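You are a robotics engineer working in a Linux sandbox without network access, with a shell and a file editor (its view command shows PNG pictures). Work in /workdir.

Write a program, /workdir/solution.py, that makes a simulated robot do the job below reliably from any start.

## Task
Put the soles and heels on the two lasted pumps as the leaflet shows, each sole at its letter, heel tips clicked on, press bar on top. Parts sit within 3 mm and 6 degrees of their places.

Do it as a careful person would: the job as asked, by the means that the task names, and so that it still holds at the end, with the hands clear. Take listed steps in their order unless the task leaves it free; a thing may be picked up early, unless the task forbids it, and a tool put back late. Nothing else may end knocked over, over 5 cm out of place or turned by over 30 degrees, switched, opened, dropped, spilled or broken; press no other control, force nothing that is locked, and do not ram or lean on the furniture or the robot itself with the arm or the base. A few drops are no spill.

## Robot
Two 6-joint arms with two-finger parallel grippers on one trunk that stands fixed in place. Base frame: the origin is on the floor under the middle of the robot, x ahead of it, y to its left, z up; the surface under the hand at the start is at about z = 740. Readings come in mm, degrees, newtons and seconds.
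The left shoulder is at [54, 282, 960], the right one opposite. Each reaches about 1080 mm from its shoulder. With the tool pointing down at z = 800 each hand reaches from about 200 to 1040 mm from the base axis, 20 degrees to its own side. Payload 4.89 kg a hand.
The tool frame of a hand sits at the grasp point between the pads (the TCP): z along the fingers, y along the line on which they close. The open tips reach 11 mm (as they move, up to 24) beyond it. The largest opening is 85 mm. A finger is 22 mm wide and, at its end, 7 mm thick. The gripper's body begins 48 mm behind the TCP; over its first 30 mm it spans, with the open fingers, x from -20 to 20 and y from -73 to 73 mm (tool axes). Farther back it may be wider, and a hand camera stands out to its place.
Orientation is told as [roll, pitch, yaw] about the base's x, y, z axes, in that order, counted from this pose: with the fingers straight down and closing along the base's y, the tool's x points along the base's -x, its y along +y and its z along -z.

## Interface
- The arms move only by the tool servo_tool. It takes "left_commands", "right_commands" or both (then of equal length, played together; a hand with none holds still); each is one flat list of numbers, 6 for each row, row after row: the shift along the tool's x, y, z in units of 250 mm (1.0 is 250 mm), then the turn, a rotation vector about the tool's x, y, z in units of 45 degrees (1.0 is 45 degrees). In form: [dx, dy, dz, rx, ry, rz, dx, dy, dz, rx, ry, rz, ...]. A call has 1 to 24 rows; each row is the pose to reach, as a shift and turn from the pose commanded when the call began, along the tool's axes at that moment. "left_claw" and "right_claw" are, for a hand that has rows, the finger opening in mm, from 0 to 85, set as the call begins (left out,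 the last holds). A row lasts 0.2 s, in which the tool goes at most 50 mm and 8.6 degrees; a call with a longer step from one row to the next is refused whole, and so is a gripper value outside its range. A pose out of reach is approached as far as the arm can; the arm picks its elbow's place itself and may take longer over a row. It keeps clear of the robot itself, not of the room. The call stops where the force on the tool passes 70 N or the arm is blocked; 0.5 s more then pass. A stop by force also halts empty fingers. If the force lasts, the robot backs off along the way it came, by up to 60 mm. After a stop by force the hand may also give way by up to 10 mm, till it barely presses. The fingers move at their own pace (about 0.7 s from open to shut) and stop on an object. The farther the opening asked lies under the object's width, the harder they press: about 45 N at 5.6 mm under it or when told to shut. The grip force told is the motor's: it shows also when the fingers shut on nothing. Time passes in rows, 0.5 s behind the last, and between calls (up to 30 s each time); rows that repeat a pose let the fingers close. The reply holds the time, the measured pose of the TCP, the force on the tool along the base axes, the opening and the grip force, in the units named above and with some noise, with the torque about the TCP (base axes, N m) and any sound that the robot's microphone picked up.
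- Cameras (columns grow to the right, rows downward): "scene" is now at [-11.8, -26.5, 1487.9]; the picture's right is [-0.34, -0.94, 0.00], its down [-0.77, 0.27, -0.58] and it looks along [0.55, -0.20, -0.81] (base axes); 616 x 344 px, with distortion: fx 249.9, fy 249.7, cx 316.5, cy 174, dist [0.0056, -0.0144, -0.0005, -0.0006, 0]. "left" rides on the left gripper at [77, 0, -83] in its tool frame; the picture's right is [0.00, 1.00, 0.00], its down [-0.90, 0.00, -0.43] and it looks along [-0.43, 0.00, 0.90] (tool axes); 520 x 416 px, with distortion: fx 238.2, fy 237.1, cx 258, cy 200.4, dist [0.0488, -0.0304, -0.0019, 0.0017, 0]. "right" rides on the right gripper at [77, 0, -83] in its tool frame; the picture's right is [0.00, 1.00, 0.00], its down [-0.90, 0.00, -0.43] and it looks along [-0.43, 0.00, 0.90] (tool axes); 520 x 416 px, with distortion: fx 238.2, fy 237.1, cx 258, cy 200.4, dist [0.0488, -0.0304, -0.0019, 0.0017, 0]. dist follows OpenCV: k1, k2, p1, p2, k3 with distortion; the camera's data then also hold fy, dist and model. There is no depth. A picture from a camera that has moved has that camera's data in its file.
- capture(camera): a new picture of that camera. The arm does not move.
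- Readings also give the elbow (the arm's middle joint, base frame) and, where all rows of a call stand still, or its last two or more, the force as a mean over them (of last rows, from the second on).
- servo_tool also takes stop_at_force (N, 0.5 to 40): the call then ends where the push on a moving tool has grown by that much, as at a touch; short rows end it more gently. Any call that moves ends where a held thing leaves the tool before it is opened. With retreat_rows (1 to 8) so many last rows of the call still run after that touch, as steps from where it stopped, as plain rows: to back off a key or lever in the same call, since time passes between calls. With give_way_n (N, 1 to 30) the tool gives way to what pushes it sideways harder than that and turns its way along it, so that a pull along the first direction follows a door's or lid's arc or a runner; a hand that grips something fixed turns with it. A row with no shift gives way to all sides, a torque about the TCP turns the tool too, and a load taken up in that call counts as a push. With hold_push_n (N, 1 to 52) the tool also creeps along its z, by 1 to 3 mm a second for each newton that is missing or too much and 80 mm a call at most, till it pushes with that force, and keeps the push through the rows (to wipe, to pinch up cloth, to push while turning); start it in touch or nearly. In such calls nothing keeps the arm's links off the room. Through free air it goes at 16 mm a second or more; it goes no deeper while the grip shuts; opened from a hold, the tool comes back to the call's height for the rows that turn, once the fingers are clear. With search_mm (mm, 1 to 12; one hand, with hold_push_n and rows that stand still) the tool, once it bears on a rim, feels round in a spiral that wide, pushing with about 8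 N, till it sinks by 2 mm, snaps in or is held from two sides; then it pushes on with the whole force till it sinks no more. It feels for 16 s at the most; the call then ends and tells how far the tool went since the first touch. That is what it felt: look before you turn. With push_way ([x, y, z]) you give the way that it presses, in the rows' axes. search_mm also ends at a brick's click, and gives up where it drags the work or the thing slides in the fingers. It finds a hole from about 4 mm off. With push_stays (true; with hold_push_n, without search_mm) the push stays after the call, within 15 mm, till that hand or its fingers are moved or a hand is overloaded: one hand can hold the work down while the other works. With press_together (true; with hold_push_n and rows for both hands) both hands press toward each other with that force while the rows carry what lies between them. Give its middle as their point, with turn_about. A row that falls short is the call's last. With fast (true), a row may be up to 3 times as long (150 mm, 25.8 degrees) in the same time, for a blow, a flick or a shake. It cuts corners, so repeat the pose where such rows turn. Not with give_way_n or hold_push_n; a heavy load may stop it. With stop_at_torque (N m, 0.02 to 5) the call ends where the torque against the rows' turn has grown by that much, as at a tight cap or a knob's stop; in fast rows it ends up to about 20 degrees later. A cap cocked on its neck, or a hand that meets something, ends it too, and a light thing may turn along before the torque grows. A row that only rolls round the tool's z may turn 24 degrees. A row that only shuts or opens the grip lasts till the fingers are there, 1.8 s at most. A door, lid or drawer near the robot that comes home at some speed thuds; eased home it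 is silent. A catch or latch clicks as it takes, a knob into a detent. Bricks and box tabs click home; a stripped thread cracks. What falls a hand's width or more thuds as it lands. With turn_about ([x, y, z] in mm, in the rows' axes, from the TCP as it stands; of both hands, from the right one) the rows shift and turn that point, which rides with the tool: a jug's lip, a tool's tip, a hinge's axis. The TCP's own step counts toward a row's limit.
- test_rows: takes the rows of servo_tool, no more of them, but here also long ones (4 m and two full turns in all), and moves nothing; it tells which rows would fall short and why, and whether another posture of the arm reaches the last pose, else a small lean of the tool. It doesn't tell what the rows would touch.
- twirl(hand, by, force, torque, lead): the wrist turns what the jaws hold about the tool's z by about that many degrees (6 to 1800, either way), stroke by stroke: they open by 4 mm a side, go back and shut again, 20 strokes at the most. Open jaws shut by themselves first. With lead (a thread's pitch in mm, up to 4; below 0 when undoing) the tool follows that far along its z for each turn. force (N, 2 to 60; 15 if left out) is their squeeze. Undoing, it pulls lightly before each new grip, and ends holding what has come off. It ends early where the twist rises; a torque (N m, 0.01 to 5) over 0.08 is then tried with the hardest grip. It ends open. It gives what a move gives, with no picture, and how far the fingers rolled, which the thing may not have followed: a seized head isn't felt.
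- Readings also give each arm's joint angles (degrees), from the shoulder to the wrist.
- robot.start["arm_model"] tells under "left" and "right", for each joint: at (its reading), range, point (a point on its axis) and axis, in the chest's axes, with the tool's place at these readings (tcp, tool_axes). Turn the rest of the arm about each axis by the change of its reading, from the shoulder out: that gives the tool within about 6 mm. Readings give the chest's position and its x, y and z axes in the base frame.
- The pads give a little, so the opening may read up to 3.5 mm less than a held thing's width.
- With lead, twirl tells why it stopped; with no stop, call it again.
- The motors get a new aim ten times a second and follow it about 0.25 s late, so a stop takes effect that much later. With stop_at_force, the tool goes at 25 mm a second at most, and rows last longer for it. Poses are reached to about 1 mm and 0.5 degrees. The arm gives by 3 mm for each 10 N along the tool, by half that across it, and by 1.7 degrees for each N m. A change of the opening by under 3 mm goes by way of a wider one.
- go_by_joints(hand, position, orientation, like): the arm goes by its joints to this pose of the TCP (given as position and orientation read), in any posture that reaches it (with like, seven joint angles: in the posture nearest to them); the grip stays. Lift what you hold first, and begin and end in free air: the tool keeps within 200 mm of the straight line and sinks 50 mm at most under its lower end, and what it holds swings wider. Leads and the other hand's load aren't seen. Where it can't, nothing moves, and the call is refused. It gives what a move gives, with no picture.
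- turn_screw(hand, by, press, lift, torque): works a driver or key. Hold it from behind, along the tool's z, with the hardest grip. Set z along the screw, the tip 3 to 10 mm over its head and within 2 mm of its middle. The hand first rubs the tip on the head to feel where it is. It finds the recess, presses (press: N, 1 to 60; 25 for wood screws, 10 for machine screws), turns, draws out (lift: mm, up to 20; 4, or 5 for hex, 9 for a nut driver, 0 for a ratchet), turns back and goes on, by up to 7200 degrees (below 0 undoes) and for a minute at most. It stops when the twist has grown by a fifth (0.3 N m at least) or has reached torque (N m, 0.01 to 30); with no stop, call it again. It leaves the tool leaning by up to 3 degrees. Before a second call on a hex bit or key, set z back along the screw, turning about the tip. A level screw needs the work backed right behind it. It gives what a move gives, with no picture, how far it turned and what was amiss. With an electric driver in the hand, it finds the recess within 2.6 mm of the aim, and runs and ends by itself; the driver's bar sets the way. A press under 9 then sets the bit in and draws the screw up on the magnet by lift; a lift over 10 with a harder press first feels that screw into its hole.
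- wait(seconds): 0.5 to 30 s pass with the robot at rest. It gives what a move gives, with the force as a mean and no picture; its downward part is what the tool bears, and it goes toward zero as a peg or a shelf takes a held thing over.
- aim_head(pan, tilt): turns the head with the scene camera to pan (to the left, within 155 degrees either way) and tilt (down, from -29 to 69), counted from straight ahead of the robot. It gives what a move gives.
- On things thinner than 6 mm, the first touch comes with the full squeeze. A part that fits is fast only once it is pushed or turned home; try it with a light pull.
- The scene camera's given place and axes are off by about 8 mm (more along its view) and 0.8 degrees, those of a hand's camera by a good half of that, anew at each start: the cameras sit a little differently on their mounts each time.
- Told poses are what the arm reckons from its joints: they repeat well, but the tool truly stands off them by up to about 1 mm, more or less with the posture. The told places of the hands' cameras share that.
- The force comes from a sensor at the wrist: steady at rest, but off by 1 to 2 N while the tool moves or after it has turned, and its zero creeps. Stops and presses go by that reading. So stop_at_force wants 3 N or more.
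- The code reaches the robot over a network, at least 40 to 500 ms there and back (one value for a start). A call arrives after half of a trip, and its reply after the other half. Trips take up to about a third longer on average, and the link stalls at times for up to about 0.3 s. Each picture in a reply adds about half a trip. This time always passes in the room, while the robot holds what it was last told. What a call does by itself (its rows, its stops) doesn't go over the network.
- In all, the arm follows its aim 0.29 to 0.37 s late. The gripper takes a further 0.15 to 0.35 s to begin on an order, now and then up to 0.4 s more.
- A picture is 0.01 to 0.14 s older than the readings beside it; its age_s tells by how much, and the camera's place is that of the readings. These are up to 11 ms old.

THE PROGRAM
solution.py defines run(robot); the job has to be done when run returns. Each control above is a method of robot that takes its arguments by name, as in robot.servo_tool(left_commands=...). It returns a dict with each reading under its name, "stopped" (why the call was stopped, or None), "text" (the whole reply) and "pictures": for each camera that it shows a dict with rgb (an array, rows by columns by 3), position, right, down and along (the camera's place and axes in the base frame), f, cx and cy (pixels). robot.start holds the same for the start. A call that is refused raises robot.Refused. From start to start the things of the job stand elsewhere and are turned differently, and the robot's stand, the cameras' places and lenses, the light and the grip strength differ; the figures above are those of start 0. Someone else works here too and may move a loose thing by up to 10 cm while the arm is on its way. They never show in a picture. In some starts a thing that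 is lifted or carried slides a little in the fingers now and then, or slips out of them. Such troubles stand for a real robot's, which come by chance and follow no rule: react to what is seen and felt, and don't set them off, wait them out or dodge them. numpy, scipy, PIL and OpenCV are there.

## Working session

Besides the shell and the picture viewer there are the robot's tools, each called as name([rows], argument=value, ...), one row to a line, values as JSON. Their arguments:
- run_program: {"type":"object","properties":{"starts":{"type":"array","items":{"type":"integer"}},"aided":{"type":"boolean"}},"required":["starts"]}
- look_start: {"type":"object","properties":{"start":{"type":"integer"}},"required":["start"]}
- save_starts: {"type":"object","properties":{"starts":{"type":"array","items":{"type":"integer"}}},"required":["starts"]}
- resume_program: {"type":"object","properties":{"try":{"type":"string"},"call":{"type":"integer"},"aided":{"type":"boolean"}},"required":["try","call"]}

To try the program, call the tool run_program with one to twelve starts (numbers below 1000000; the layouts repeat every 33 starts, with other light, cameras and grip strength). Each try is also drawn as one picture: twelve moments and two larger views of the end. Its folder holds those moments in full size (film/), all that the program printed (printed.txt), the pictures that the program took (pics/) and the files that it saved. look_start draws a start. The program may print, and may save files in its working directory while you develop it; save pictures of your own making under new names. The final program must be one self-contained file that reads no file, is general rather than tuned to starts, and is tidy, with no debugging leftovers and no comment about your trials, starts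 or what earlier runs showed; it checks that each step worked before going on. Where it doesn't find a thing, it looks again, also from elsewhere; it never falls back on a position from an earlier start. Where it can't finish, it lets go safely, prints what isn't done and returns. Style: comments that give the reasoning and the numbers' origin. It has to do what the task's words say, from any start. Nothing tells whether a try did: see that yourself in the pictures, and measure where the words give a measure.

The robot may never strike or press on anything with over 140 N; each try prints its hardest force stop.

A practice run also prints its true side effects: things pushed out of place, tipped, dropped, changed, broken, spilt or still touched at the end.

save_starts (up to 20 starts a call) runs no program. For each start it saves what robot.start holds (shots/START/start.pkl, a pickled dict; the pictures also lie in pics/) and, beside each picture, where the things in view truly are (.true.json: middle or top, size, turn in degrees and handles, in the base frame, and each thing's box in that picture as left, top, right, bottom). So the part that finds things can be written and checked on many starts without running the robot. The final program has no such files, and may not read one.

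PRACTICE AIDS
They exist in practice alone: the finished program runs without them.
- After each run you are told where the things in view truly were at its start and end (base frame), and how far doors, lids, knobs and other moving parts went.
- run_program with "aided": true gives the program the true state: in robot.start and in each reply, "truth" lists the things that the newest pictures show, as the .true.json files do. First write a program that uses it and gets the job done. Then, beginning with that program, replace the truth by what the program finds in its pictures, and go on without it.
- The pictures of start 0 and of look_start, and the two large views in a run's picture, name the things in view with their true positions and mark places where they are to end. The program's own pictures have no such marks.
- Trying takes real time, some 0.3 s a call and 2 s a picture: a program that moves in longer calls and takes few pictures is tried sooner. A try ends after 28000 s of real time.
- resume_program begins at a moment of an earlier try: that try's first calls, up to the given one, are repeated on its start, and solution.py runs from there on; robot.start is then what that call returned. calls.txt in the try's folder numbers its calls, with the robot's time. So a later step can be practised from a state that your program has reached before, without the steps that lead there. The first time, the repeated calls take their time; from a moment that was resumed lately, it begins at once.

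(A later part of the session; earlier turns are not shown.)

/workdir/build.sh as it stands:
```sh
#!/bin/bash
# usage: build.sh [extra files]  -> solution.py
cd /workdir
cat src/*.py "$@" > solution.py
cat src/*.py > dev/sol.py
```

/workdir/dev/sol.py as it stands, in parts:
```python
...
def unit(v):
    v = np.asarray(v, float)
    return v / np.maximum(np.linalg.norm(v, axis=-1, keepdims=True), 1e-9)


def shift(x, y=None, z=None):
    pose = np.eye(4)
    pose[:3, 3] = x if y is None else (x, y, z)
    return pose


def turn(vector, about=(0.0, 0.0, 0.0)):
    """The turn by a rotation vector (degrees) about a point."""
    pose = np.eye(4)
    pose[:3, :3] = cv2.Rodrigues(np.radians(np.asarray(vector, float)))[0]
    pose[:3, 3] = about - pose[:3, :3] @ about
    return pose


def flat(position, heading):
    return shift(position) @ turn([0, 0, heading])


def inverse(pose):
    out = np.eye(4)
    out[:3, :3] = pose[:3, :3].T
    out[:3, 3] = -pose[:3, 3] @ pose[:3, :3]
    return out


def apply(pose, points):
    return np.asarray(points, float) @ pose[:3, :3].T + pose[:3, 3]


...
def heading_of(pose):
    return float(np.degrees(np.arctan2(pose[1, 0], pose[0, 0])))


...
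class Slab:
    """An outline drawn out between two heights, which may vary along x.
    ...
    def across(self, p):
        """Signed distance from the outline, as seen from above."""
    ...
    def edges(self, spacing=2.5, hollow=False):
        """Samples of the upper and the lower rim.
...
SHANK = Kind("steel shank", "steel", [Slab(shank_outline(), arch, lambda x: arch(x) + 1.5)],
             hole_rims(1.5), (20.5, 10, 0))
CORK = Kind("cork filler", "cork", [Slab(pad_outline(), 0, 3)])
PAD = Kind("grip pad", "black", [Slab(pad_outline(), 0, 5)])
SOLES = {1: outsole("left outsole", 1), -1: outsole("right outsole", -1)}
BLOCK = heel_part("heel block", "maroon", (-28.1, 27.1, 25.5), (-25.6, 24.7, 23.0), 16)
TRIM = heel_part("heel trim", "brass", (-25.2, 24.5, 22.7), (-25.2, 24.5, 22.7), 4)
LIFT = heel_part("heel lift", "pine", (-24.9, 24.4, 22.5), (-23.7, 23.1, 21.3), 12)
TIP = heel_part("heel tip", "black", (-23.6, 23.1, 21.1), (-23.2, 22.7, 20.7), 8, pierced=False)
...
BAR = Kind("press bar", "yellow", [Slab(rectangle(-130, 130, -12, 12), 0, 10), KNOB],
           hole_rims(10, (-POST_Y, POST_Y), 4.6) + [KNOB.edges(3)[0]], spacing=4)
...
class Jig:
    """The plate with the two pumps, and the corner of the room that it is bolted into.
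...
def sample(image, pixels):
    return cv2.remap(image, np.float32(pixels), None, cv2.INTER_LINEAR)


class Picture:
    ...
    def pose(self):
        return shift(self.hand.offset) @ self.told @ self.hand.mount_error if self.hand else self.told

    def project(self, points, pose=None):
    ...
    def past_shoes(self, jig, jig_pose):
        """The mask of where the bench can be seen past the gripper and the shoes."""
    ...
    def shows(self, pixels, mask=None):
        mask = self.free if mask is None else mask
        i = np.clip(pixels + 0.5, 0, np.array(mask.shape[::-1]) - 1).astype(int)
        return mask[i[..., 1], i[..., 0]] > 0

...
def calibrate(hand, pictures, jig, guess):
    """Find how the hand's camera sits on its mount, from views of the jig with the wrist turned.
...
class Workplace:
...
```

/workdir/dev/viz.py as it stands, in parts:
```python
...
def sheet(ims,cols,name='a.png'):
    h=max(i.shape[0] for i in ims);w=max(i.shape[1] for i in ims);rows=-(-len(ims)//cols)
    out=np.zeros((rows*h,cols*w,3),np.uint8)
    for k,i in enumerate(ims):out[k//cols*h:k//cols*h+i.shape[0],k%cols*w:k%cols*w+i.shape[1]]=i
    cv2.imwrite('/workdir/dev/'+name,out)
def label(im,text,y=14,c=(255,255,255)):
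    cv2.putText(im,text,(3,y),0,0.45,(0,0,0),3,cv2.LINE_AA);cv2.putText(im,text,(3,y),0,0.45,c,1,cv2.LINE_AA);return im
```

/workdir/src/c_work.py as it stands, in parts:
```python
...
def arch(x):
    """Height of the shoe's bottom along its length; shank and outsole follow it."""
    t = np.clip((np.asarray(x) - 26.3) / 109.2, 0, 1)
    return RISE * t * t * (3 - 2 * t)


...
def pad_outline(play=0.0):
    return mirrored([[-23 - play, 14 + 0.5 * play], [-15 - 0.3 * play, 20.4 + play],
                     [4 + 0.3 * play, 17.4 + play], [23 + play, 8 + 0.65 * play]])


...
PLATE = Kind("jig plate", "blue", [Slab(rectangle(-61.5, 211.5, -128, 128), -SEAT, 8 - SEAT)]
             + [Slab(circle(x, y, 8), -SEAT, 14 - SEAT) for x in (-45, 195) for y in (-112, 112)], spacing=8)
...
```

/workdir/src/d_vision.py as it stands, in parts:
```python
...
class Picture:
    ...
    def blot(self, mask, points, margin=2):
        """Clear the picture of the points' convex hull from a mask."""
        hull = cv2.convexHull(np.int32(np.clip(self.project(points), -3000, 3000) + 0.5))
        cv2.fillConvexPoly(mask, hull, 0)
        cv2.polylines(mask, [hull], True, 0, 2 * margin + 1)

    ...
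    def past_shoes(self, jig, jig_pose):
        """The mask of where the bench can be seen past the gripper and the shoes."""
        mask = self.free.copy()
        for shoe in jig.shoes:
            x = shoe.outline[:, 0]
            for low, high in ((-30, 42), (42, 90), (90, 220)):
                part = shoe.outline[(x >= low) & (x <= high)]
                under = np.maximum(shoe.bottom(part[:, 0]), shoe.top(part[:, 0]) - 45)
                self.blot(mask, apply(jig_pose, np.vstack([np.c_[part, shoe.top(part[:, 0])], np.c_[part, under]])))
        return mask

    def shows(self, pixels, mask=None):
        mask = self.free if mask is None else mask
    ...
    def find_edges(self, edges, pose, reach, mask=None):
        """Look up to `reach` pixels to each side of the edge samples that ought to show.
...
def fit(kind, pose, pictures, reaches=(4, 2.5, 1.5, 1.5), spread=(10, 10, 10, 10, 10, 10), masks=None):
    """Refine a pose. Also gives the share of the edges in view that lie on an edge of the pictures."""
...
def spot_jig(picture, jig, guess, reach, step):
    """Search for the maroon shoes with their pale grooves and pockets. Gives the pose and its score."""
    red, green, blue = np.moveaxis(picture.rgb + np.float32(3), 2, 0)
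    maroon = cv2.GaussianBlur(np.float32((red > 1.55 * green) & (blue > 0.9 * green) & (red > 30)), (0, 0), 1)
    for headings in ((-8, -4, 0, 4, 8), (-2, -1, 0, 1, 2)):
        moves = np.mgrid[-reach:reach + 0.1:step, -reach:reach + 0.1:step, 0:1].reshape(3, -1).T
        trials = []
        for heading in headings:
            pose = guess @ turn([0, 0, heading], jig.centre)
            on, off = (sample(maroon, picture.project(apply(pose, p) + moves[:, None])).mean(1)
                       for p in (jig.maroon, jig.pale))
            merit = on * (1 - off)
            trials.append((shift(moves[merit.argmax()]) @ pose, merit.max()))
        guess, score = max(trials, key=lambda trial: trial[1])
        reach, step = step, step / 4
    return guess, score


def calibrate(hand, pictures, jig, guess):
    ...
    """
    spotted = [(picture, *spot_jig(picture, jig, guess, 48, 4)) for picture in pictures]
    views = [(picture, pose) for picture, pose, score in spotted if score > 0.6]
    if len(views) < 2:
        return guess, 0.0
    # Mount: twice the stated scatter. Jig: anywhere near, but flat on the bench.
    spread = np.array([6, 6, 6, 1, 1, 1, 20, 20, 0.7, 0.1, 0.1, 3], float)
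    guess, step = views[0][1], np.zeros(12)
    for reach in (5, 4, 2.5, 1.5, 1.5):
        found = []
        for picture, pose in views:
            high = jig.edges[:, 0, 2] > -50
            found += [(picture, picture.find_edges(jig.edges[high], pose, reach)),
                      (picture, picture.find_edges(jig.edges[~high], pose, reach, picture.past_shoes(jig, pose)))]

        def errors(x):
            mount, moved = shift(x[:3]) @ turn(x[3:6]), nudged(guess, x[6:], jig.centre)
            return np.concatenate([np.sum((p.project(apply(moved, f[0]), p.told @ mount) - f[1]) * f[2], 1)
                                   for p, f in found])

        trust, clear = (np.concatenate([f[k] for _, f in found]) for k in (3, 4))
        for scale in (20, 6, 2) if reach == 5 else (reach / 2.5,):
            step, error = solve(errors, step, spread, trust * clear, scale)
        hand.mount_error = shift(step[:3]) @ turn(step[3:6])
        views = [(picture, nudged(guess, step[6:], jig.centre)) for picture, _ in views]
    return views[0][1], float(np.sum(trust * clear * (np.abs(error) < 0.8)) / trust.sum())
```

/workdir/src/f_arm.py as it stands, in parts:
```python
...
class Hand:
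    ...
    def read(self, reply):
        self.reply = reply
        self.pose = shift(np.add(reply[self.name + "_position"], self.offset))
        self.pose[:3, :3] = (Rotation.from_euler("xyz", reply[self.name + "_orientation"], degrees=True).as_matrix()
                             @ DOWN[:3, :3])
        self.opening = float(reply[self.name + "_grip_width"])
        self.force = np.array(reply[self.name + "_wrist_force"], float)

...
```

```bash
cd /workdir
cd dev; cat > data.py <<'EOF'
from viz import *
import sol,pickle,glob,os,time
np.set_printoptions(precision=2,suppress=True,linewidth=170)
STARTS=[35,36,47,45,53,40,65,54,52]
K={k.name:k for k in[SHANK,CORK,PAD,BLOCK,TRIM,LIFT,TIP,BAR,*SOLES.values()]}
_jig=[]
def get_jig():
    if not _jig:_jig.append(Jig())
    return _jig[0]
sol.Jig_=sol.Jig
def load(s):
    d=pickle.load(open(sorted(glob.glob(f'/workdir/runs/*_start{s}/survey.pkl'))[-1],'rb'))
    class R: start=d['start']
    j=get_jig();sol.Jig=lambda:j;W=Workplace(R);sol.Jig=sol.Jig_
    H={h.name:h for h in W.hands}
    def pic(e):
        h=H[e[0]];h.pose=e[3].copy();h.pose[:3,3]+=h.offset;h.opening=e[4];p=Picture(e[2],h);p.tag=e[1];return p
    W.jig_pose=d['J'];W.cal=[]
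    for h in W.hands:
        J,sup=calibrate(h,[pic(e) for e in d['log'] if e[0]==h.name and e[1]=='cal'],W.jig,W.jig_pose);W.cal.append((J,sup))
        if h is W.hands[0]:W.jig_pose=J
    W.all=[pic(e) for e in d['log']]
    W.survey=[p for p in W.all if p.tag in('cal','survey')]
    T=[]
    for t in d['truth']:
        if t['name'] in K and not any(t['name']==u['name'] and np.linalg.norm(np.subtract(t['centre'],u['centre']))<8 for u in T):T.append(t)
    for t in T:
        t['kind']=k=K[t['name']];t['close']=[p for p in W.all if p.tag==(t['name'],tuple(t['centre']))]
        t['pose']=flat(t['centre'],t['yaw']+(0 if k is BAR else 90))@turn([0,t.get('tilt',0) if k.radius>60 and t.get('tilt',0)<25 else 0,0])@shift(-k.centre-([0,0,13] if k is BAR else 0))
    W.truth=T;W.start=s
    return W
def mosaic(W,pics,z=750,cell=1.6):
    y,x=np.meshgrid(np.arange(560,-500,-cell),np.arange(410,-330,-cell));P=apply(W.jig_pose,np.stack([x,y,0*x+z-835],-1))
    out=np.zeros(x.shape+(3,),np.uint8);best=np.zeros(x.shape)
    for p in pics:
        px=p.project(P);e=p.pose[:3,3]-P;w=unit(e)[...,2]**2/np.linalg.norm(e,axis=-1)*p.shows(px,p.past_shoes(W.jig,W.jig_pose))
        m=w>best;out[m]=sample(p.rgb,px)[m];best[m]=w[m]
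    return np.ascontiguousarray(out[...,::-1])
EOF
cat > t.py <<'EOF'
from data import *
ims=[]
for s in STARTS:
    W=load(s);print(s,len(W.truth),*[(J[:3,3],round(heading_of(J),2),round(u,2)) for J,u in W.cal],*[h.mount_error[:3,3].round(1) for h in W.hands])
    ims.append(label(mosaic(W,W.survey),str(s)))
sheet(ims,3)
EOF
python t.py
```

```text
35 17 (array([ 587.19, -420.98,  835.2 ]), 0.78, 0.77) (array([ 587.4 , -420.89,  835.39]), 0.67, 0.8) [ 2.1 -4.1 -3.4] [ -2.4   2.  -10.7]
36 16 (array([ 586.64, -220.29,  834.98]), 0.22, 0.75) (array([ 586.37, -220.91,  834.96]), 0.44, 0.78) [-4.3  5.2 -7. ] [-2.9 -0.  -0.2]
47 16 (array([ 587.24, -170.87,  835.18]), 0.39, 0.77) (array([ 585.87, -170.52,  835.41]), 0.14, 0.8) [-3.9 -0.9  1.8] [1.5 3.  5.7]
45 16 (array([ 587.22, -220.35,  835.39]), 0.18, 0.76) (array([ 587.54, -221.11,  835.43]), 0.89, 0.77) [1.  2.7 3.2] [ 0.5 -0.8  2.8]
53 16 (array([ 587.69, -420.53,  836.1 ]), 0.08, 0.74) (array([ 587.53, -420.52,  835.65]), 0.51, 0.81) [ 2.8 -2.   5.2] [-0.2 -3.1 -2.4]
40 16 (array([ 587.41, -268.92,  835.46]), -0.45, 0.76) (array([ 587.3 , -270.18,  836.04]), 0.36, 0.75) [ 1.3  3.1 11.4] [-1.3  3.2  1. ]
65 16 (array([ 587.37, -218.92,  835.32]), -0.65, 0.76) (array([ 587.51, -221.47,  835.3 ]), 1.15, 0.75) [0.4 2.3 5.7] [ 0.2 -1.6 -0.3]
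54 16 (array([ 587.67, -219.6 ,  835.01]), -0.51, 0.73) (array([ 586.81, -220.68,  834.98]), 0.65, 0.8) [-4.  -3.9 -0.3] [-2.   0.   1.6]
52 16 (array([ 586.72, -219.71,  834.45]), -1.1, 0.71) (array([ 586.96, -220.55,  834.58]), 0.26, 0.77) [-0.9  2.1 -9.1] [ 1.9 -1.2  8.1]
```

View /workdir/dev/a.png

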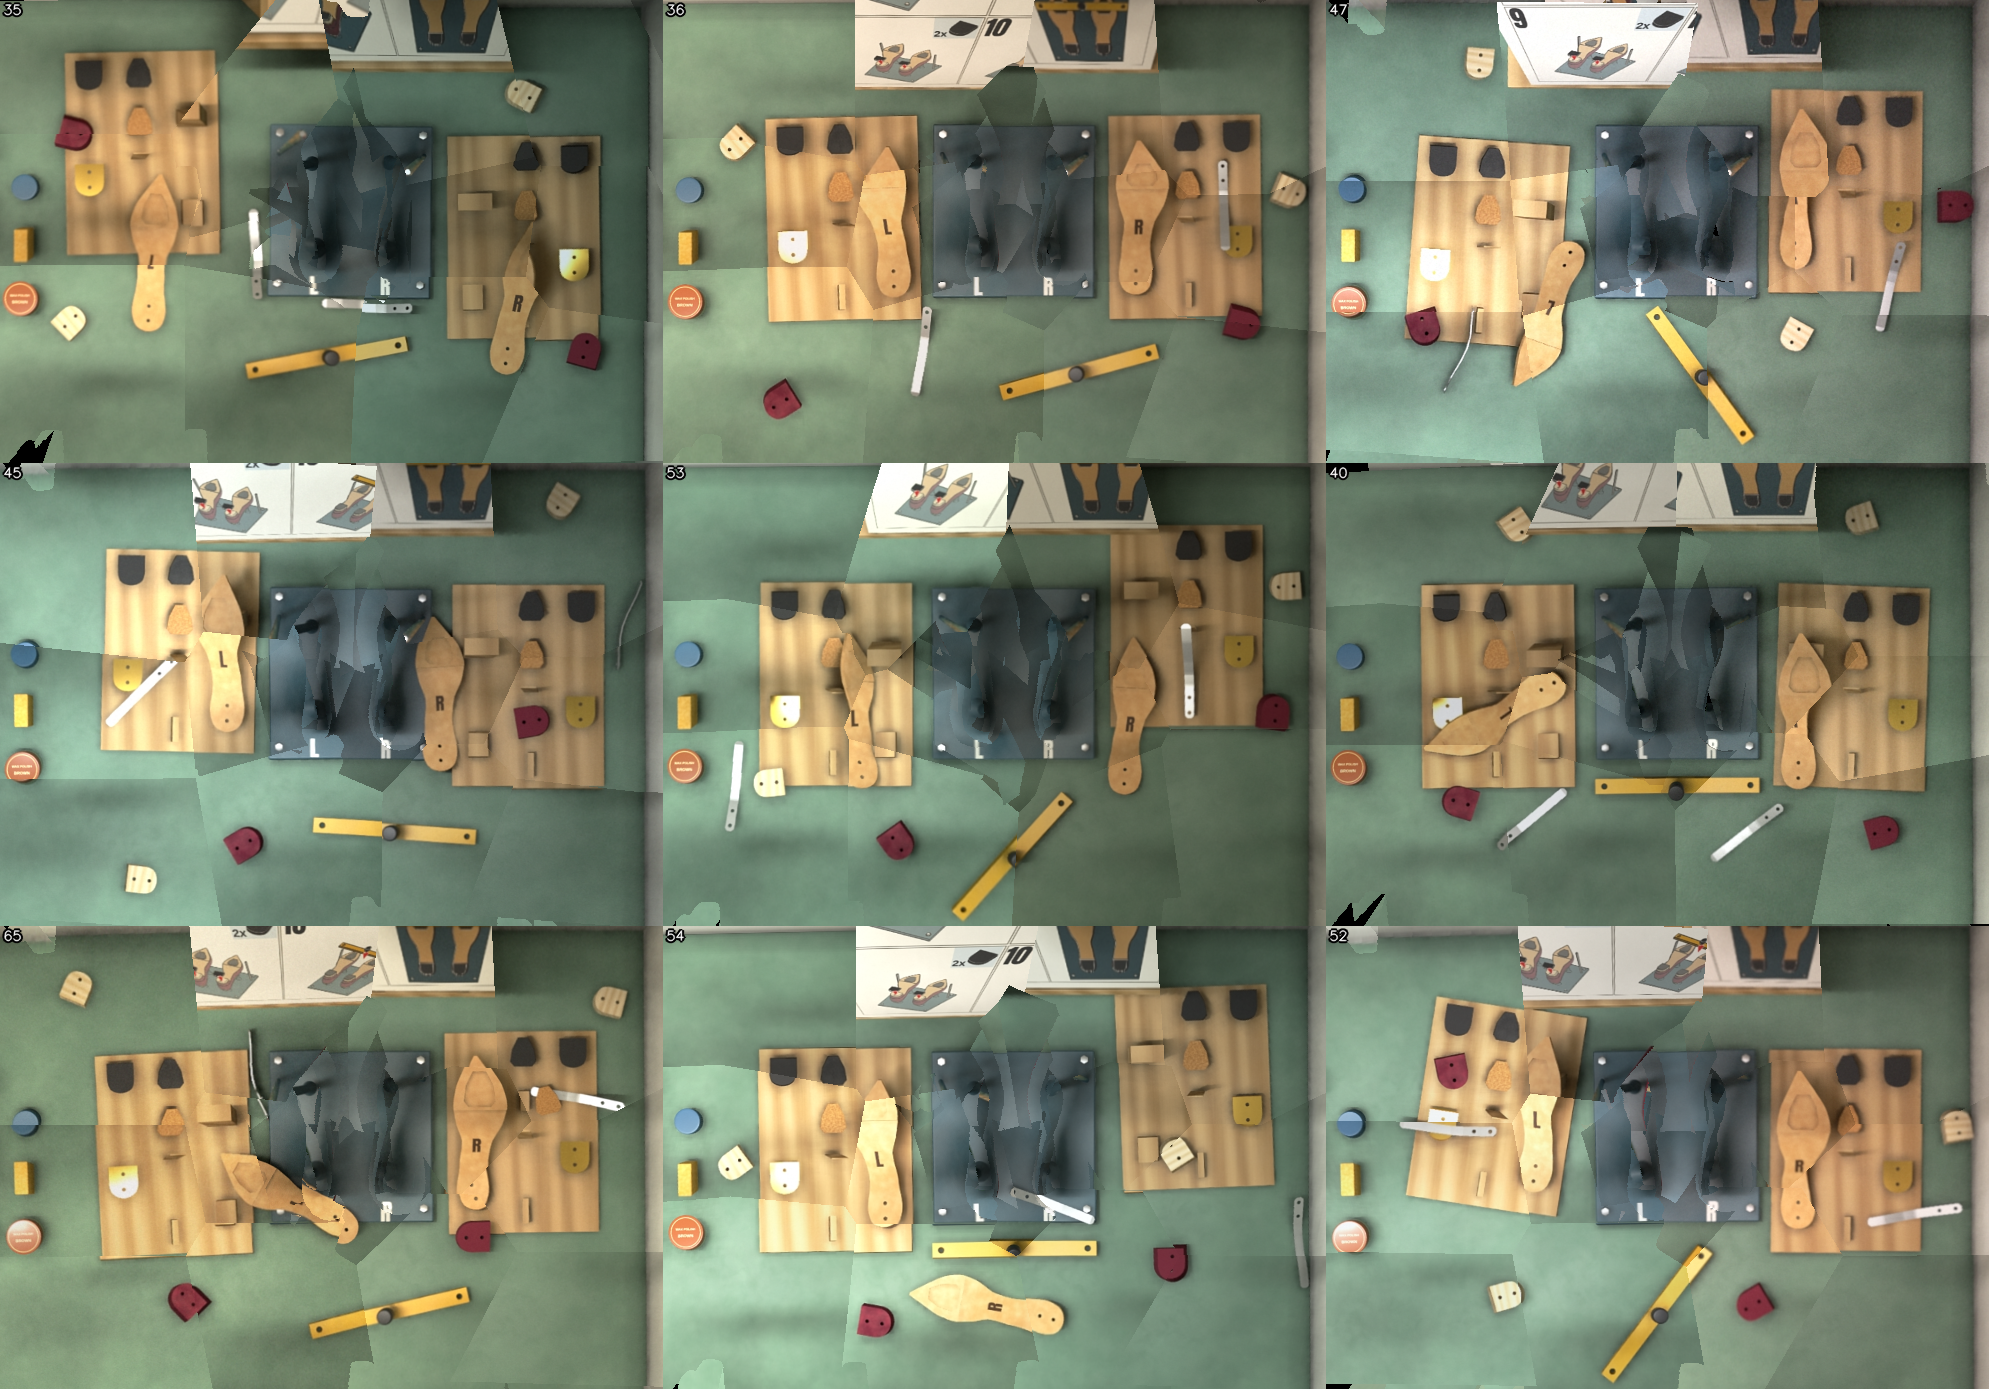

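```bash
cd /workdir && python - <<'EOF'
s=open('src/d_vision.py').read()
s=s.replace('''    for headings in ((-8, -4, 0, 4, 8), (-2, -1, 0, 1, 2)):
''','''    layers = np.dstack([maroon, 1 - maroon, np.ones_like(maroon)]) * picture.free[..., None]
    for headings in ((-8, -4, 0, 4, 8), (-2, -1, 0, 1, 2)):
''').replace('''            on, off = (sample(maroon, picture.project(apply(pose, p) + moves[:, None])).mean(1)
                       for p in (jig.maroon, jig.pale))
            merit = on * (1 - off)
''','''            on, off = (sample(layers, picture.project(apply(pose, p) + moves[:, None])).mean(1)
                       for p in (jig.maroon, jig.pale))
            merit = on[:, 0] / np.maximum(on[:, 2], 0.8) * off[:, 1] / np.maximum(off[:, 2], 0.8)
''').replace('''    for reach in (5, 4, 2.5, 1.5, 1.5):
        found = []''','''    for reach in (6, 5, 4, 2.5, 1.5, 1.5):
        found = []''').replace("if reach == 5 else","if reach == 6 else").replace("jig.centre)) for picture, _ in views]","jig.centre)) for picture in pictures]")
s=s.replace('''        return mask

    def shows(''','''        self.blot(mask, apply(jig_pose, [(x, y, z) for x, z in ((250, 22), (250, 40), (410, 22), (410, 325))
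                                         for y in (-222, 222)]))
        return mask

    def shows(''').replace('''past the gripper and the shoes."""''','''past the gripper, the shoes and the leaflet."""''')
s=s.replace('''        """Clear the picture of the points' convex hull from a mask."""
        hull = cv2.convexHull(np.int32(np.clip(self.project(points), -3000, 3000) + 0.5))
''','''        """Clear the picture of the points' convex hull, as far as it is before the camera, from a mask."""
        depth = (points - self.pose[:3, 3]) @ self.pose[:3, 2] - 10
        front, back = depth > 0, depth <= 0
        if not front.any():
            return
        share = (depth[front, None] / (depth[front, None] - depth[back]))[..., None]
        cuts = points[front, None] * (1 - share) + points[back] * share
        hull = cv2.convexHull(np.int32(self.project(np.vstack([points[front], *cuts])) + 0.5))
''')
open('src/d_vision.py','w').write(s)
EOF
./build.sh; cd dev; sed -i "s/e\[0\]==h.name and e\[1\]=='cal'\]/e[0]==h.name and e[1] in('cal','survey')]/" data.py; cat > t.py <<'EOF'
from data import *
G={}
for s in STARTS:
    W=load(s);print(s,*[(J[:3,3].round(1).tolist(),round(heading_of(J),2),round(u,2)) for J,u in W.cal],*[h.mount_error[:3,3].round(1) for h in W.hands])
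    out=[]
    for t in W.truth:
        k=t['kind'];P=t['close'] or sorted(W.all,key=lambda p:np.linalg.norm(p.pose[:3,3]-t['centre'])+1000*(not p.shows(p.project(np.array(t['centre'])))))[:3]
        T,sup=fit(k,t['pose'],P,(7,5,3,2,1.5,1.5));out.append(round(sup,2))
        if sup>0.55:G[s,t['name'],tuple(t['centre'])]=T
    print('   ',*out)
pickle.dump(G,open('gt.pkl','wb'))
EOF
python t.py
```

```text
35 ([587.1, -419.6, 835.1], -0.1, 0.78) ([587.5, -419.8, 835.8], 0.06, 0.74) [ 3.5 -3.7 -3.3] [ -2.5   2.4 -11.1]
    0.97 0.72 0.93 0.94 0.81 0.93 0.94 1.0 0.84 0.93 0.88 0.96 0.85 0.93 0.9 0.86 0.94
36 ([586.5, -220.2, 834.9], 0.1, 0.75) ([586.3, -220.3, 834.8], -0.03, 0.76) [-5.   5.4 -7.1] [-2.9  0.   0.1]
    0.93 0.75 0.9 0.94 0.86 0.91 0.99 0.97 0.86 0.89 0.87 0.79 0.68 0.97 0.84 0.95
47 ([587.3, -170.5, 834.1], -0.06, 0.77) ([585.6, -170.9, 836.5], 0.59, 0.69) [-4.6 -0.9  2.8] [0.2 5.2 5.5]
    0.25 0.87 0.37 0.88 0.89 0.86 0.77 0.93 0.88 0.88 0.82 0.89 0.87 0.97 0.8 0.92
45 ([587.2, -220.0, 835.4], -0.1, 0.68) ([587.5, -219.8, 835.6], -0.01, 0.76) [1.9 1.1 2.6] [ 1.6 -1.2  2.6]
    0.81 0.83 0.89 0.92 0.93 0.83 0.97 0.15 0.82 0.87 0.78 0.88 0.88 0.9 0.89 0.92
53 ([587.8, -420.4, 835.7], -0.02, 0.74) ([587.4, -419.5, 836.1], 0.1, 0.78) [ 3.2 -1.9  5.4] [-0.  -2.3 -3. ]
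    0.9 0.58 0.29 0.92 0.94 0.87 0.92 0.98 0.79 0.9 0.76 0.75 0.88 0.93 0.94 0.87
40 ([587.1, -269.7, 834.7], 0.05, 0.72) ([587.3, -269.7, 835.6], 0.03, 0.69) [ 2.1  1.2 11.4] [-2.7  2.3  1.5]
    0.94 0.86 0.9 0.93 0.83 0.67 0.96 0.98 0.79 0.89 0.75 0.69 0.86 0.96 0.91 0.91
65 ([587.1, -219.9, 834.6], -0.03, 0.76) ([587.5, -219.6, 835.8], 0.0, 0.73) [1.3 0.5 5.9] [ 1.8 -2.1 -1. ]
    0.26 0.85 0.9 0.91 0.93 0.89 0.96 0.85 0.41 0.91 0.74 0.85 0.85 0.97 0.9 0.95
54 ([587.3, -220.7, 834.2], 0.11, 0.74) ([586.7, -219.8, 835.1], 0.05, 0.78) [-3.9 -5.1 -0. ] [-2.   0.1  1.7]
    0.89 0.88 0.92 0.92 0.85 0.93 0.98 0.95 0.78 0.93 0.85 0.78 0.93 0.95 0.89 0.97
52 ([586.9, -221.0, 835.3], -0.1, 0.72) ([586.9, -219.5, 835.7], -0.13, 0.75) [-0.6  0.9 -9.9] [ 3.1 -1.2  6.7]
    0.89 0.83 0.9 0.93 0.94 0.7 0.98 0.91 0.87 0.9 0.83 0.71 0.83 0.95 0.88 0.95
```

```bash
cd /workdir/dev; cat > t.py <<'EOF'
from data import *
for s in (47,45):
    W=load(s)
    class JK: edges=W.jig.edges[W.jig.edges[:,0,2]>-50];centre=W.jig.centre
    for h,(J,_) in zip(W.hands,W.cal):
        for p in W.survey:
            if p.hand is h:
                T,sc=spot_jig(p,W.jig,J,48,4)
                T1,sup=fit(JK,J,[p],(6,4,2,1.5,1.5),spread=(5,5,5,.001,.001,1))
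                T2,sup2=fit(PLATE,J,[p],(6,4,2,1.5,1.5),spread=(5,5,5,.001,.001,1),masks=[p.past_shoes(W.jig,J)])
                c=W.jig.centre
                print(s,h.name,p.tag,apply(inverse(J),p.pose[:3,3]).round(),round(float(sc),2),(apply(T1,c)-apply(J,c)).round(1),round(heading_of(T1),2),round(sup,2),'|',(apply(T2,c)-apply(J,c)).round(1),round(heading_of(T2),2),round(sup2,2))
EOF
python t.py
```

```text
47 right cal [ 10.  -2. 206.] 0.98 [ 0.2 -0.   0.1] 0.04 0.81 | [-0.9 -0.7 -0.3] -0.2 0.79
47 right cal [ 76.  61. 206.] 0.99 [0.2 0.3 0.6] -0.11 0.81 | [-0.8  0.3 -0. ] -0.11 0.73
47 right cal [129. -34. 206.] 0.98 [-0.3  0.1 -0.6] -0.08 0.82 | [-1.2  0.6  1.5] -0.04 0.83
47 right survey [-140. -166.  229.] 0.01 [0. 0. 0.] -0.06 0.0 | [-0.7 -1.  -1.2] -0.33 0.7
47 right survey [ 12. -76. 229.] 0.99 [ 0.1 -0.2  0.6] -0.04 0.88 | [-0.1  0.3 -0. ] -0.02 0.77
47 right survey [ 194. -152.  228.] 0.12 [ 0.8  0.6 -0.1] -0.63 0.93 | [ 1.   0.9 -3.5] -0.18 0.84
47 right survey [ 205. -324.  229.] 0.0 [0. 0. 0.] -0.06 0.0 | [-2.9 -0.2  0.6] -0.13 0.88
47 right survey [  14. -306.  229.] 0.0 [0. 0. 0.] -0.06 0.0 | [-0.  -0.5 -0.2] -0.08 0.86
47 right survey [-196. -307.  229.] 0.0 [0. 0. 0.] -0.06 0.0 | [-0.9 -0.6 -0.6] -0.19 0.93
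47 left cal [102.  36. 209.] 0.98 [0.4 0.1 0.3] 0.63 0.8 | [-2.7 -2.   2.1] 0.21 0.92
47 left cal [ -8.  -1. 190.] 0.98 [ 0.3  0.1 -0.2] 0.64 0.87 | [-2.8  0.9  1.3] 1.17 0.56
47 left cal [ 80. 122. 169.] 0.95 [ 0.  -0.1 -0. ] 0.64 0.78 | [-1.1 -0.9  1.2] 0.52 0.91
47 left survey [-147.   72.  225.] 0.0 [0. 0. 0.] 0.59 0.0 | [-1.2  0.1  3. ] 0.52 0.92
47 left survey [ 36. 120. 229.] 0.77 [1.1 0.6 1.3] 0.4 0.87 | [ 1.2  0.4 -0.4] 0.96 0.62
47 left survey [246. 149. 229.] 0.29 [ 2.  -0.1  2. ] 0.19 0.75 | [-0.6 -2.2 -0.4] 0.39 0.84
47 left survey [231. 398. 225.] 0.0 [0. 0. 0.] 0.59 0.0 | [ 0.3 -0.2 -0.4] 0.65 0.96
47 left survey [ 21. 399. 225.] 0.04 [0. 0. 0.] 0.59 0.0 | [ 0.   1.9 -1.5] 0.75 0.93
47 left survey [-190.  400.  224.] 0.03 [-0.6 -1.8  2.1] 0.72 0.57 | [-1.4 -0.7 -0.1] 0.51 0.61
45 right cal [ 10.  -5. 202.] 0.98 [0.5 0.  0.2] -0.05 0.78 | [-0.2  0.  -0.2] -0.15 0.6
45 right cal [ 80.  64. 202.] 0.99 [0.  0.1 0.3] -0.12 0.78 | [-0.5 -0.2  0.1] -0.15 0.74
45 right cal [141. -42. 203.] 0.98 [0.1 0.  0.3] -0.05 0.8 | [-1.5  7.5  2.3] -0.16 0.69
45 right survey [-141. -174.  226.] 0.01 [0. 0. 0.] -0.1 0.0 | [-0.3  0.6  0.4] -0.46 0.52
45 right survey [  68. -171.  227.] 0.92 [-0.  -0.  -0.1] -0.06 0.88 | [-1.1 -1.2  1.6] 0.6 0.48
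45 right survey [ 197. -147.  228.] 0.13 [0.2 0.  1. ] -0.47 0.82 | [-0.9 -1.6 -2.3] -0.96 0.66
45 right survey [ 205. -318.  227.] 0.0 [0. 0. 0.] -0.1 0.0 | [-2.  -0.4 -0.2] -0.25 0.47
45 right survey [  -5. -320.  228.] 0.0 [0. 0. 0.] -0.1 0.0 | [-0.  -0.6 -0.6] -0.18 0.28
45 right survey [-194. -300.  227.] 0.0 [0. 0. 0.] -0.1 0.0 | [-1.2 -0.  -0.5] -0.18 0.17
45 left cal [140.  32. 203.] 0.98 [-0.1  0.1  0.1] 0.02 0.79 | [-1.4 -1.2  1.7] 0.05 0.78
45 left cal [ 26.  35. 202.] 0.98 [-0.  -0.1 -0. ] 0.07 0.87 | [-1.6  1.6 -1.3] 0.09 0.74
45 left cal [ 85. 125. 169.] 0.96 [ 0.4 -0.2 -0.2] -0.05 0.86 | [-2.   0.2  1.5] 0.07 0.88
45 left survey [-141.   67.  227.] 0.0 [0. 0. 0.] -0.01 0.0 | [ 1.4  0.2 -3. ] -0.08 0.64
45 left survey [ 40. 118. 232.] 0.82 [ 0.3 -0.  -0.1] -0.01 0.87 | [-2.3 -0.   0.7] 0.13 0.77
45 left survey [222. 101. 226.] 0.3 [0.4 0.3 1.3] -0.03 0.79 | [-2.3  1.5  0.2] -0.52 0.71
45 left survey [198. 381. 225.] 0.0 [0. 0. 0.] -0.01 0.0 | [-0.3  0.5 -0.7] -0.18 0.6
45 left survey [ 10. 400. 226.] 0.07 [0.3 0.2 0.6] 0.14 0.86 | [-2.4  2.   1.6] 0.21 0.8
45 left survey [-201.  398.  226.] 0.04 [-0.5  0.   0. ] -0.02 0.93 | [-1.7 -0.2 -0.8] -0.0 0.96
```

```bash
cd /workdir/dev; cat > t.py <<'EOF'
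from data import *
import collections
R=collections.defaultdict(list)
for s in STARTS:
    W=load(s);E=W.jig.edges
    for h,(J,_) in zip(W.hands,W.cal):
        if s==47 and h.side>0:continue
        for p in W.survey:
            if p.hand is not h:continue
            for e,m in((E[E[:,0,2]>-50],None),(E[E[:,0,2]<-50],p.past_shoes(W.jig,J))):
                pts,px,n,trust,clear=p.find_edges(e,J,2.5,m)
                if not len(pts):continue
                q=p.project(apply(J,pts));r=np.sum((px-q)*n,1)
                g=np.stack([np.sum((p.project(apply(J,pts+d))-q)*n,1) for d in np.eye(3)[:2]],1)
                for P,rr,gg,t,c in zip(pts,r,g,trust,clear):
                    if c<0.5:continue
                    ax=int(abs(gg[1])>abs(gg[0]))
                    if P[2]<-50:key=('plate',round(P[2]),'xy'[ax],round(P[ax]))
                    else:
                        y=abs(P[1])-56
                        if abs(y)<9.01 and -23<P[0]<135:key=('groove',round(P[2]-arch(P[0])),'xy'[ax],round(P[ax]))
                        elif 137<P[0]<189 and abs(W.jig.shoes[int(P[1]<0)].across(P))>1.5:key=('pocket',round(P[2]-35),'xy'[ax],int(np.sign(P[1])),int(P[0]>163) if ax==0 else int(y>5.8))
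                        else:continue
                    R[key].append(rr/gg[ax])
for k in sorted(R):print(k,len(R[k]),round(float(np.median(R[k])),2),end=' | ')
EOF
python t.py
```

```text
('groove', -3, 'x', -23) 626 -0.19 | ('groove', -3, 'x', 70) 1 -0.39 | ('groove', -3, 'x', 74) 2 -0.53 | ('groove', -3, 'x', 77) 2 -0.62 | ('groove', -3, 'x', 81) 2 -0.79 | ('groove', -3, 'x', 84) 2 -0.83 | ('groove', -3, 'x', 88) 2 -0.8 | ('groove', -3, 'x', 91) 1 -1.01 | ('groove', -3, 'x', 95) 1 -1.21 | ('groove', -3, 'x', 98) 1 -1.11 | ('groove', -3, 'x', 135) 519 0.04 | ('groove', -3, 'y', -65) 2672 0.18 | ('groove', -3, 'y', -47) 574 -0.19 | ('groove', -3, 'y', 47) 1508 0.11 | ('groove', -3, 'y', 65) 1949 -0.21 | ('groove', 0, 'x', -23) 646 0.42 | ('groove', 0, 'x', 70) 1 5.92 | ('groove', 0, 'x', 74) 1 -0.78 | ('groove', 0, 'x', 77) 2 -0.57 | ('groove', 0, 'x', 81) 3 -0.29 | ('groove', 0, 'x', 84) 4 0.66 | ('groove', 0, 'x', 88) 3 1.01 | ('groove', 0, 'x', 91) 3 0.86 | ('groove', 0, 'x', 95) 3 0.8 | ('groove', 0, 'x', 98) 2 0.24 | ('groove', 0, 'x', 102) 1 -0.26 | ('groove', 0, 'x', 135) 710 -0.23 | ('groove', 0, 'y', -65) 3161 0.4 | ('groove', 0, 'y', -47) 3196 0.07 | ('groove', 0, 'y', 47) 3184 0.08 | ('groove', 0, 'y', 65) 3197 -0.13 | ('plate', -95, 'x', -62) 807 0.59 | ('plate', -95, 'x', 212) 78 -0.15 | ('plate', -95, 'y', -128) 694 -0.25 | ('plate', -95, 'y', 128) 476 0.05 | ('plate', -87, 'x', -62) 2103 -1.14 | ('plate', -87, 'x', 212) 1348 -0.29 | ('plate', -87, 'y', -128) 1333 0.06 | ('plate', -87, 'y', 128) 1795 0.28 | ('pocket', -3, 'x', -1, 0) 196 0.27 | ('pocket', -3, 'x', -1, 1) 267 -0.31 | ('pocket', -3, 'x', 1, 0) 104 0.17 | ('pocket', -3, 'x', 1, 1) 200 -0.3 | ('pocket', -3, 'y', -1, 0) 342 -0.32 | ('pocket', -3, 'y', -1, 1) 725 -0.73 | ('pocket', -3, 'y', 1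, 0) 460 0.43 | ('pocket', -3, 'y', 1, 1) 418 0.46 | ('pocket', 0, 'x', -1, 0) 596 0.25 | ('pocket', 0, 'x', -1, 1) 311 -0.3 | ('pocket', 0, 'x', 1, 0) 498 0.2 | ('pocket', 0, 'x', 1, 1) 224 -0.41 | ('pocket', 0, 'y', -1, 0) 1095 -0.57 | ('pocket', 0, 'y', -1, 1) 904 0.02 | ('pocket', 0, 'y', 1, 0) 821 0.86 | ('pocket', 0, 'y', 1, 1) 649 0.03 | 
```

```bash
cd /workdir/dev; cat > t.py <<'EOF'
from data import *
import collections
R=collections.defaultdict(list);C=collections.defaultdict(list)
G=pickle.load(open('gt.pkl','rb'))
def green(p):
    c=p.rgb[::4,::4].reshape(-1,3).astype(np.float32)+2
    m=(c[:,1]>1.08*c[:,0])&(c[:,1]>1.02*c[:,2])&(c[:,1]>50)&(c[:,1]<240)
    return np.median(np.log(c[m]),0) if m.mean()>0.03 else None
for s in STARTS:
    W=load(s)
    for h,(J,_) in zip(W.hands,W.cal):
        P=[p for p in W.survey if p.hand is h and p.tag=='cal']
        for side in(1,-1):
            class A: edges=np.vstack(Slab(pad_outline(1.6),-3,0).edges(2,hollow=True));centre=np.zeros(3)
            T0=J@shift(163.2,side*61.8,35);T,sup=fit(A,T0,P,(2.5,1.5,1.5),(3,3,3,.01,.01,5))
            R[side].append(np.r_[(inverse(T0)@T)[:3,3],heading_of(inverse(T0)@T)])
        g=np.array([x for x in(green(p) for p in W.all if p.hand is h) if x is not None])
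        h.g=np.median(g,0)
        print(s,h.name[0],np.exp(h.g).round(),(g-g[:,1:2]).std(0)[[0,2]],g[:,1].std().round(2),end=' | ')
    for t in W.truth:
        T=G.get((s,t['name'],tuple(t['centre'])))
        if T is None:continue
        k=t['kind']
        for p in W.all:
            px=p.project(apply(T,k.face));ok=p.shows(px,p.past_shoes(W.jig,W.jig_pose))
            if ok.mean()>0.9 and unit(p.pose[:3,3]-t['centre'])[2]>0.75:
                C[k.colour].append(np.log(sample(p.rgb,px[None])[0]+2.0)-p.hand.g)
    print()
for k in R:print(k,np.median(R[k],0),np.std(R[k],0))
pickle.dump(C,open('col.pkl','wb'))
for k,v in C.items():
    v=np.vstack(v);f=np.c_[v[:,0]-v[:,1],v[:,2]-v[:,1],v[:,1]]
    print(k,*np.percentile(f,[2,16,50,84,98],axis=0).T)
EOF
python t.py
```

```text
35 r [73. 94. 79.] [0.01 0.01] 0.15 | 35 l [113. 130. 105.] [0.01 0.01] 0.13 | 
36 r [ 92. 106.  88.] [0.01 0.01] 0.11 | 36 l [122. 140. 113.] [0.01 0.01] 0.12 | 
47 r [105. 121. 106.] [0.01 0.01] 0.13 | 47 l [130. 159. 142.] [0.01 0.01] 0.11 | 
45 r [ 90. 111.  96.] [0.01 0.01] 0.16 | 45 l [128. 162. 140.] [0.01 0.  ] 0.08 | 
53 r [74. 87. 70.] [0.01 0.01] 0.15 | 53 l [114. 144. 122.] [0.01 0.01] 0.09 | 
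40 r [ 88. 107.  90.] [0.01 0.01] 0.15 | 40 l [ 98. 118. 100.] [0.01 0.  ] 0.1 | 
65 r [ 96. 113.  92.] [0.01 0.02] 0.15 | 65 l [117. 139. 110.] [0.01 0.02] 0.12 | 
54 r [102. 126. 107.] [0.01 0.01] 0.15 | 54 l [135. 167. 139.] [0.01 0.01] 0.11 | 
52 r [108. 123. 104.] [0.01 0.01] 0.13 | 52 l [135. 165. 141.] [0.01 0.01] 0.08 | 
1 [ 0.07  0.6   0.2  -0.11] [0.28 0.23 0.6  0.22]
-1 [ 0.05 -0.54  0.14  0.28] [0.19 0.21 0.42 0.32]
steel [0.14 0.18 0.19 0.21 0.37] [-0.13  0.1   0.13  0.16  0.2 ] [-0.48  0.05  0.33  0.61  0.89]
cork [0.44 0.48 0.51 0.53 0.55] [-0.42 -0.37 -0.34 -0.31 -0.28] [-0.42 -0.15 -0.    0.13  0.25]
leather [0.25 0.37 0.44 0.46 0.5 ] [-0.38 -0.28 -0.25 -0.22 -0.16] [-0.63  0.08  0.28  0.42  0.55]
black [0.17 0.2  0.22 0.24 0.28] [0.04 0.09 0.12 0.14 0.16] [-1.28 -1.07 -0.86 -0.75 -0.61]
maroon [0.5  0.94 1.07 1.17 1.49] [0.07 0.3  0.37 0.42 0.49] [-2.18 -1.28 -1.03 -0.82 -0.44]
brass [0.15 0.21 0.39 0.42 0.45] [-0.9  -0.7  -0.62 -0.03  0.2 ] [-0.77 -0.23  0.08  0.44  0.68]
pine [0.16 0.23 0.29 0.32 0.36] [-0.18 -0.13 -0.08 -0.04  0.12] [-0.3   0.11  0.36  0.55  0.67]
yellow [0.19 0.3  0.4  0.45 0.47] [-1.23 -0.8  -0.6  -0.37  0.15] [-0.99 -0.02  0.38  0.59  0.67]
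```

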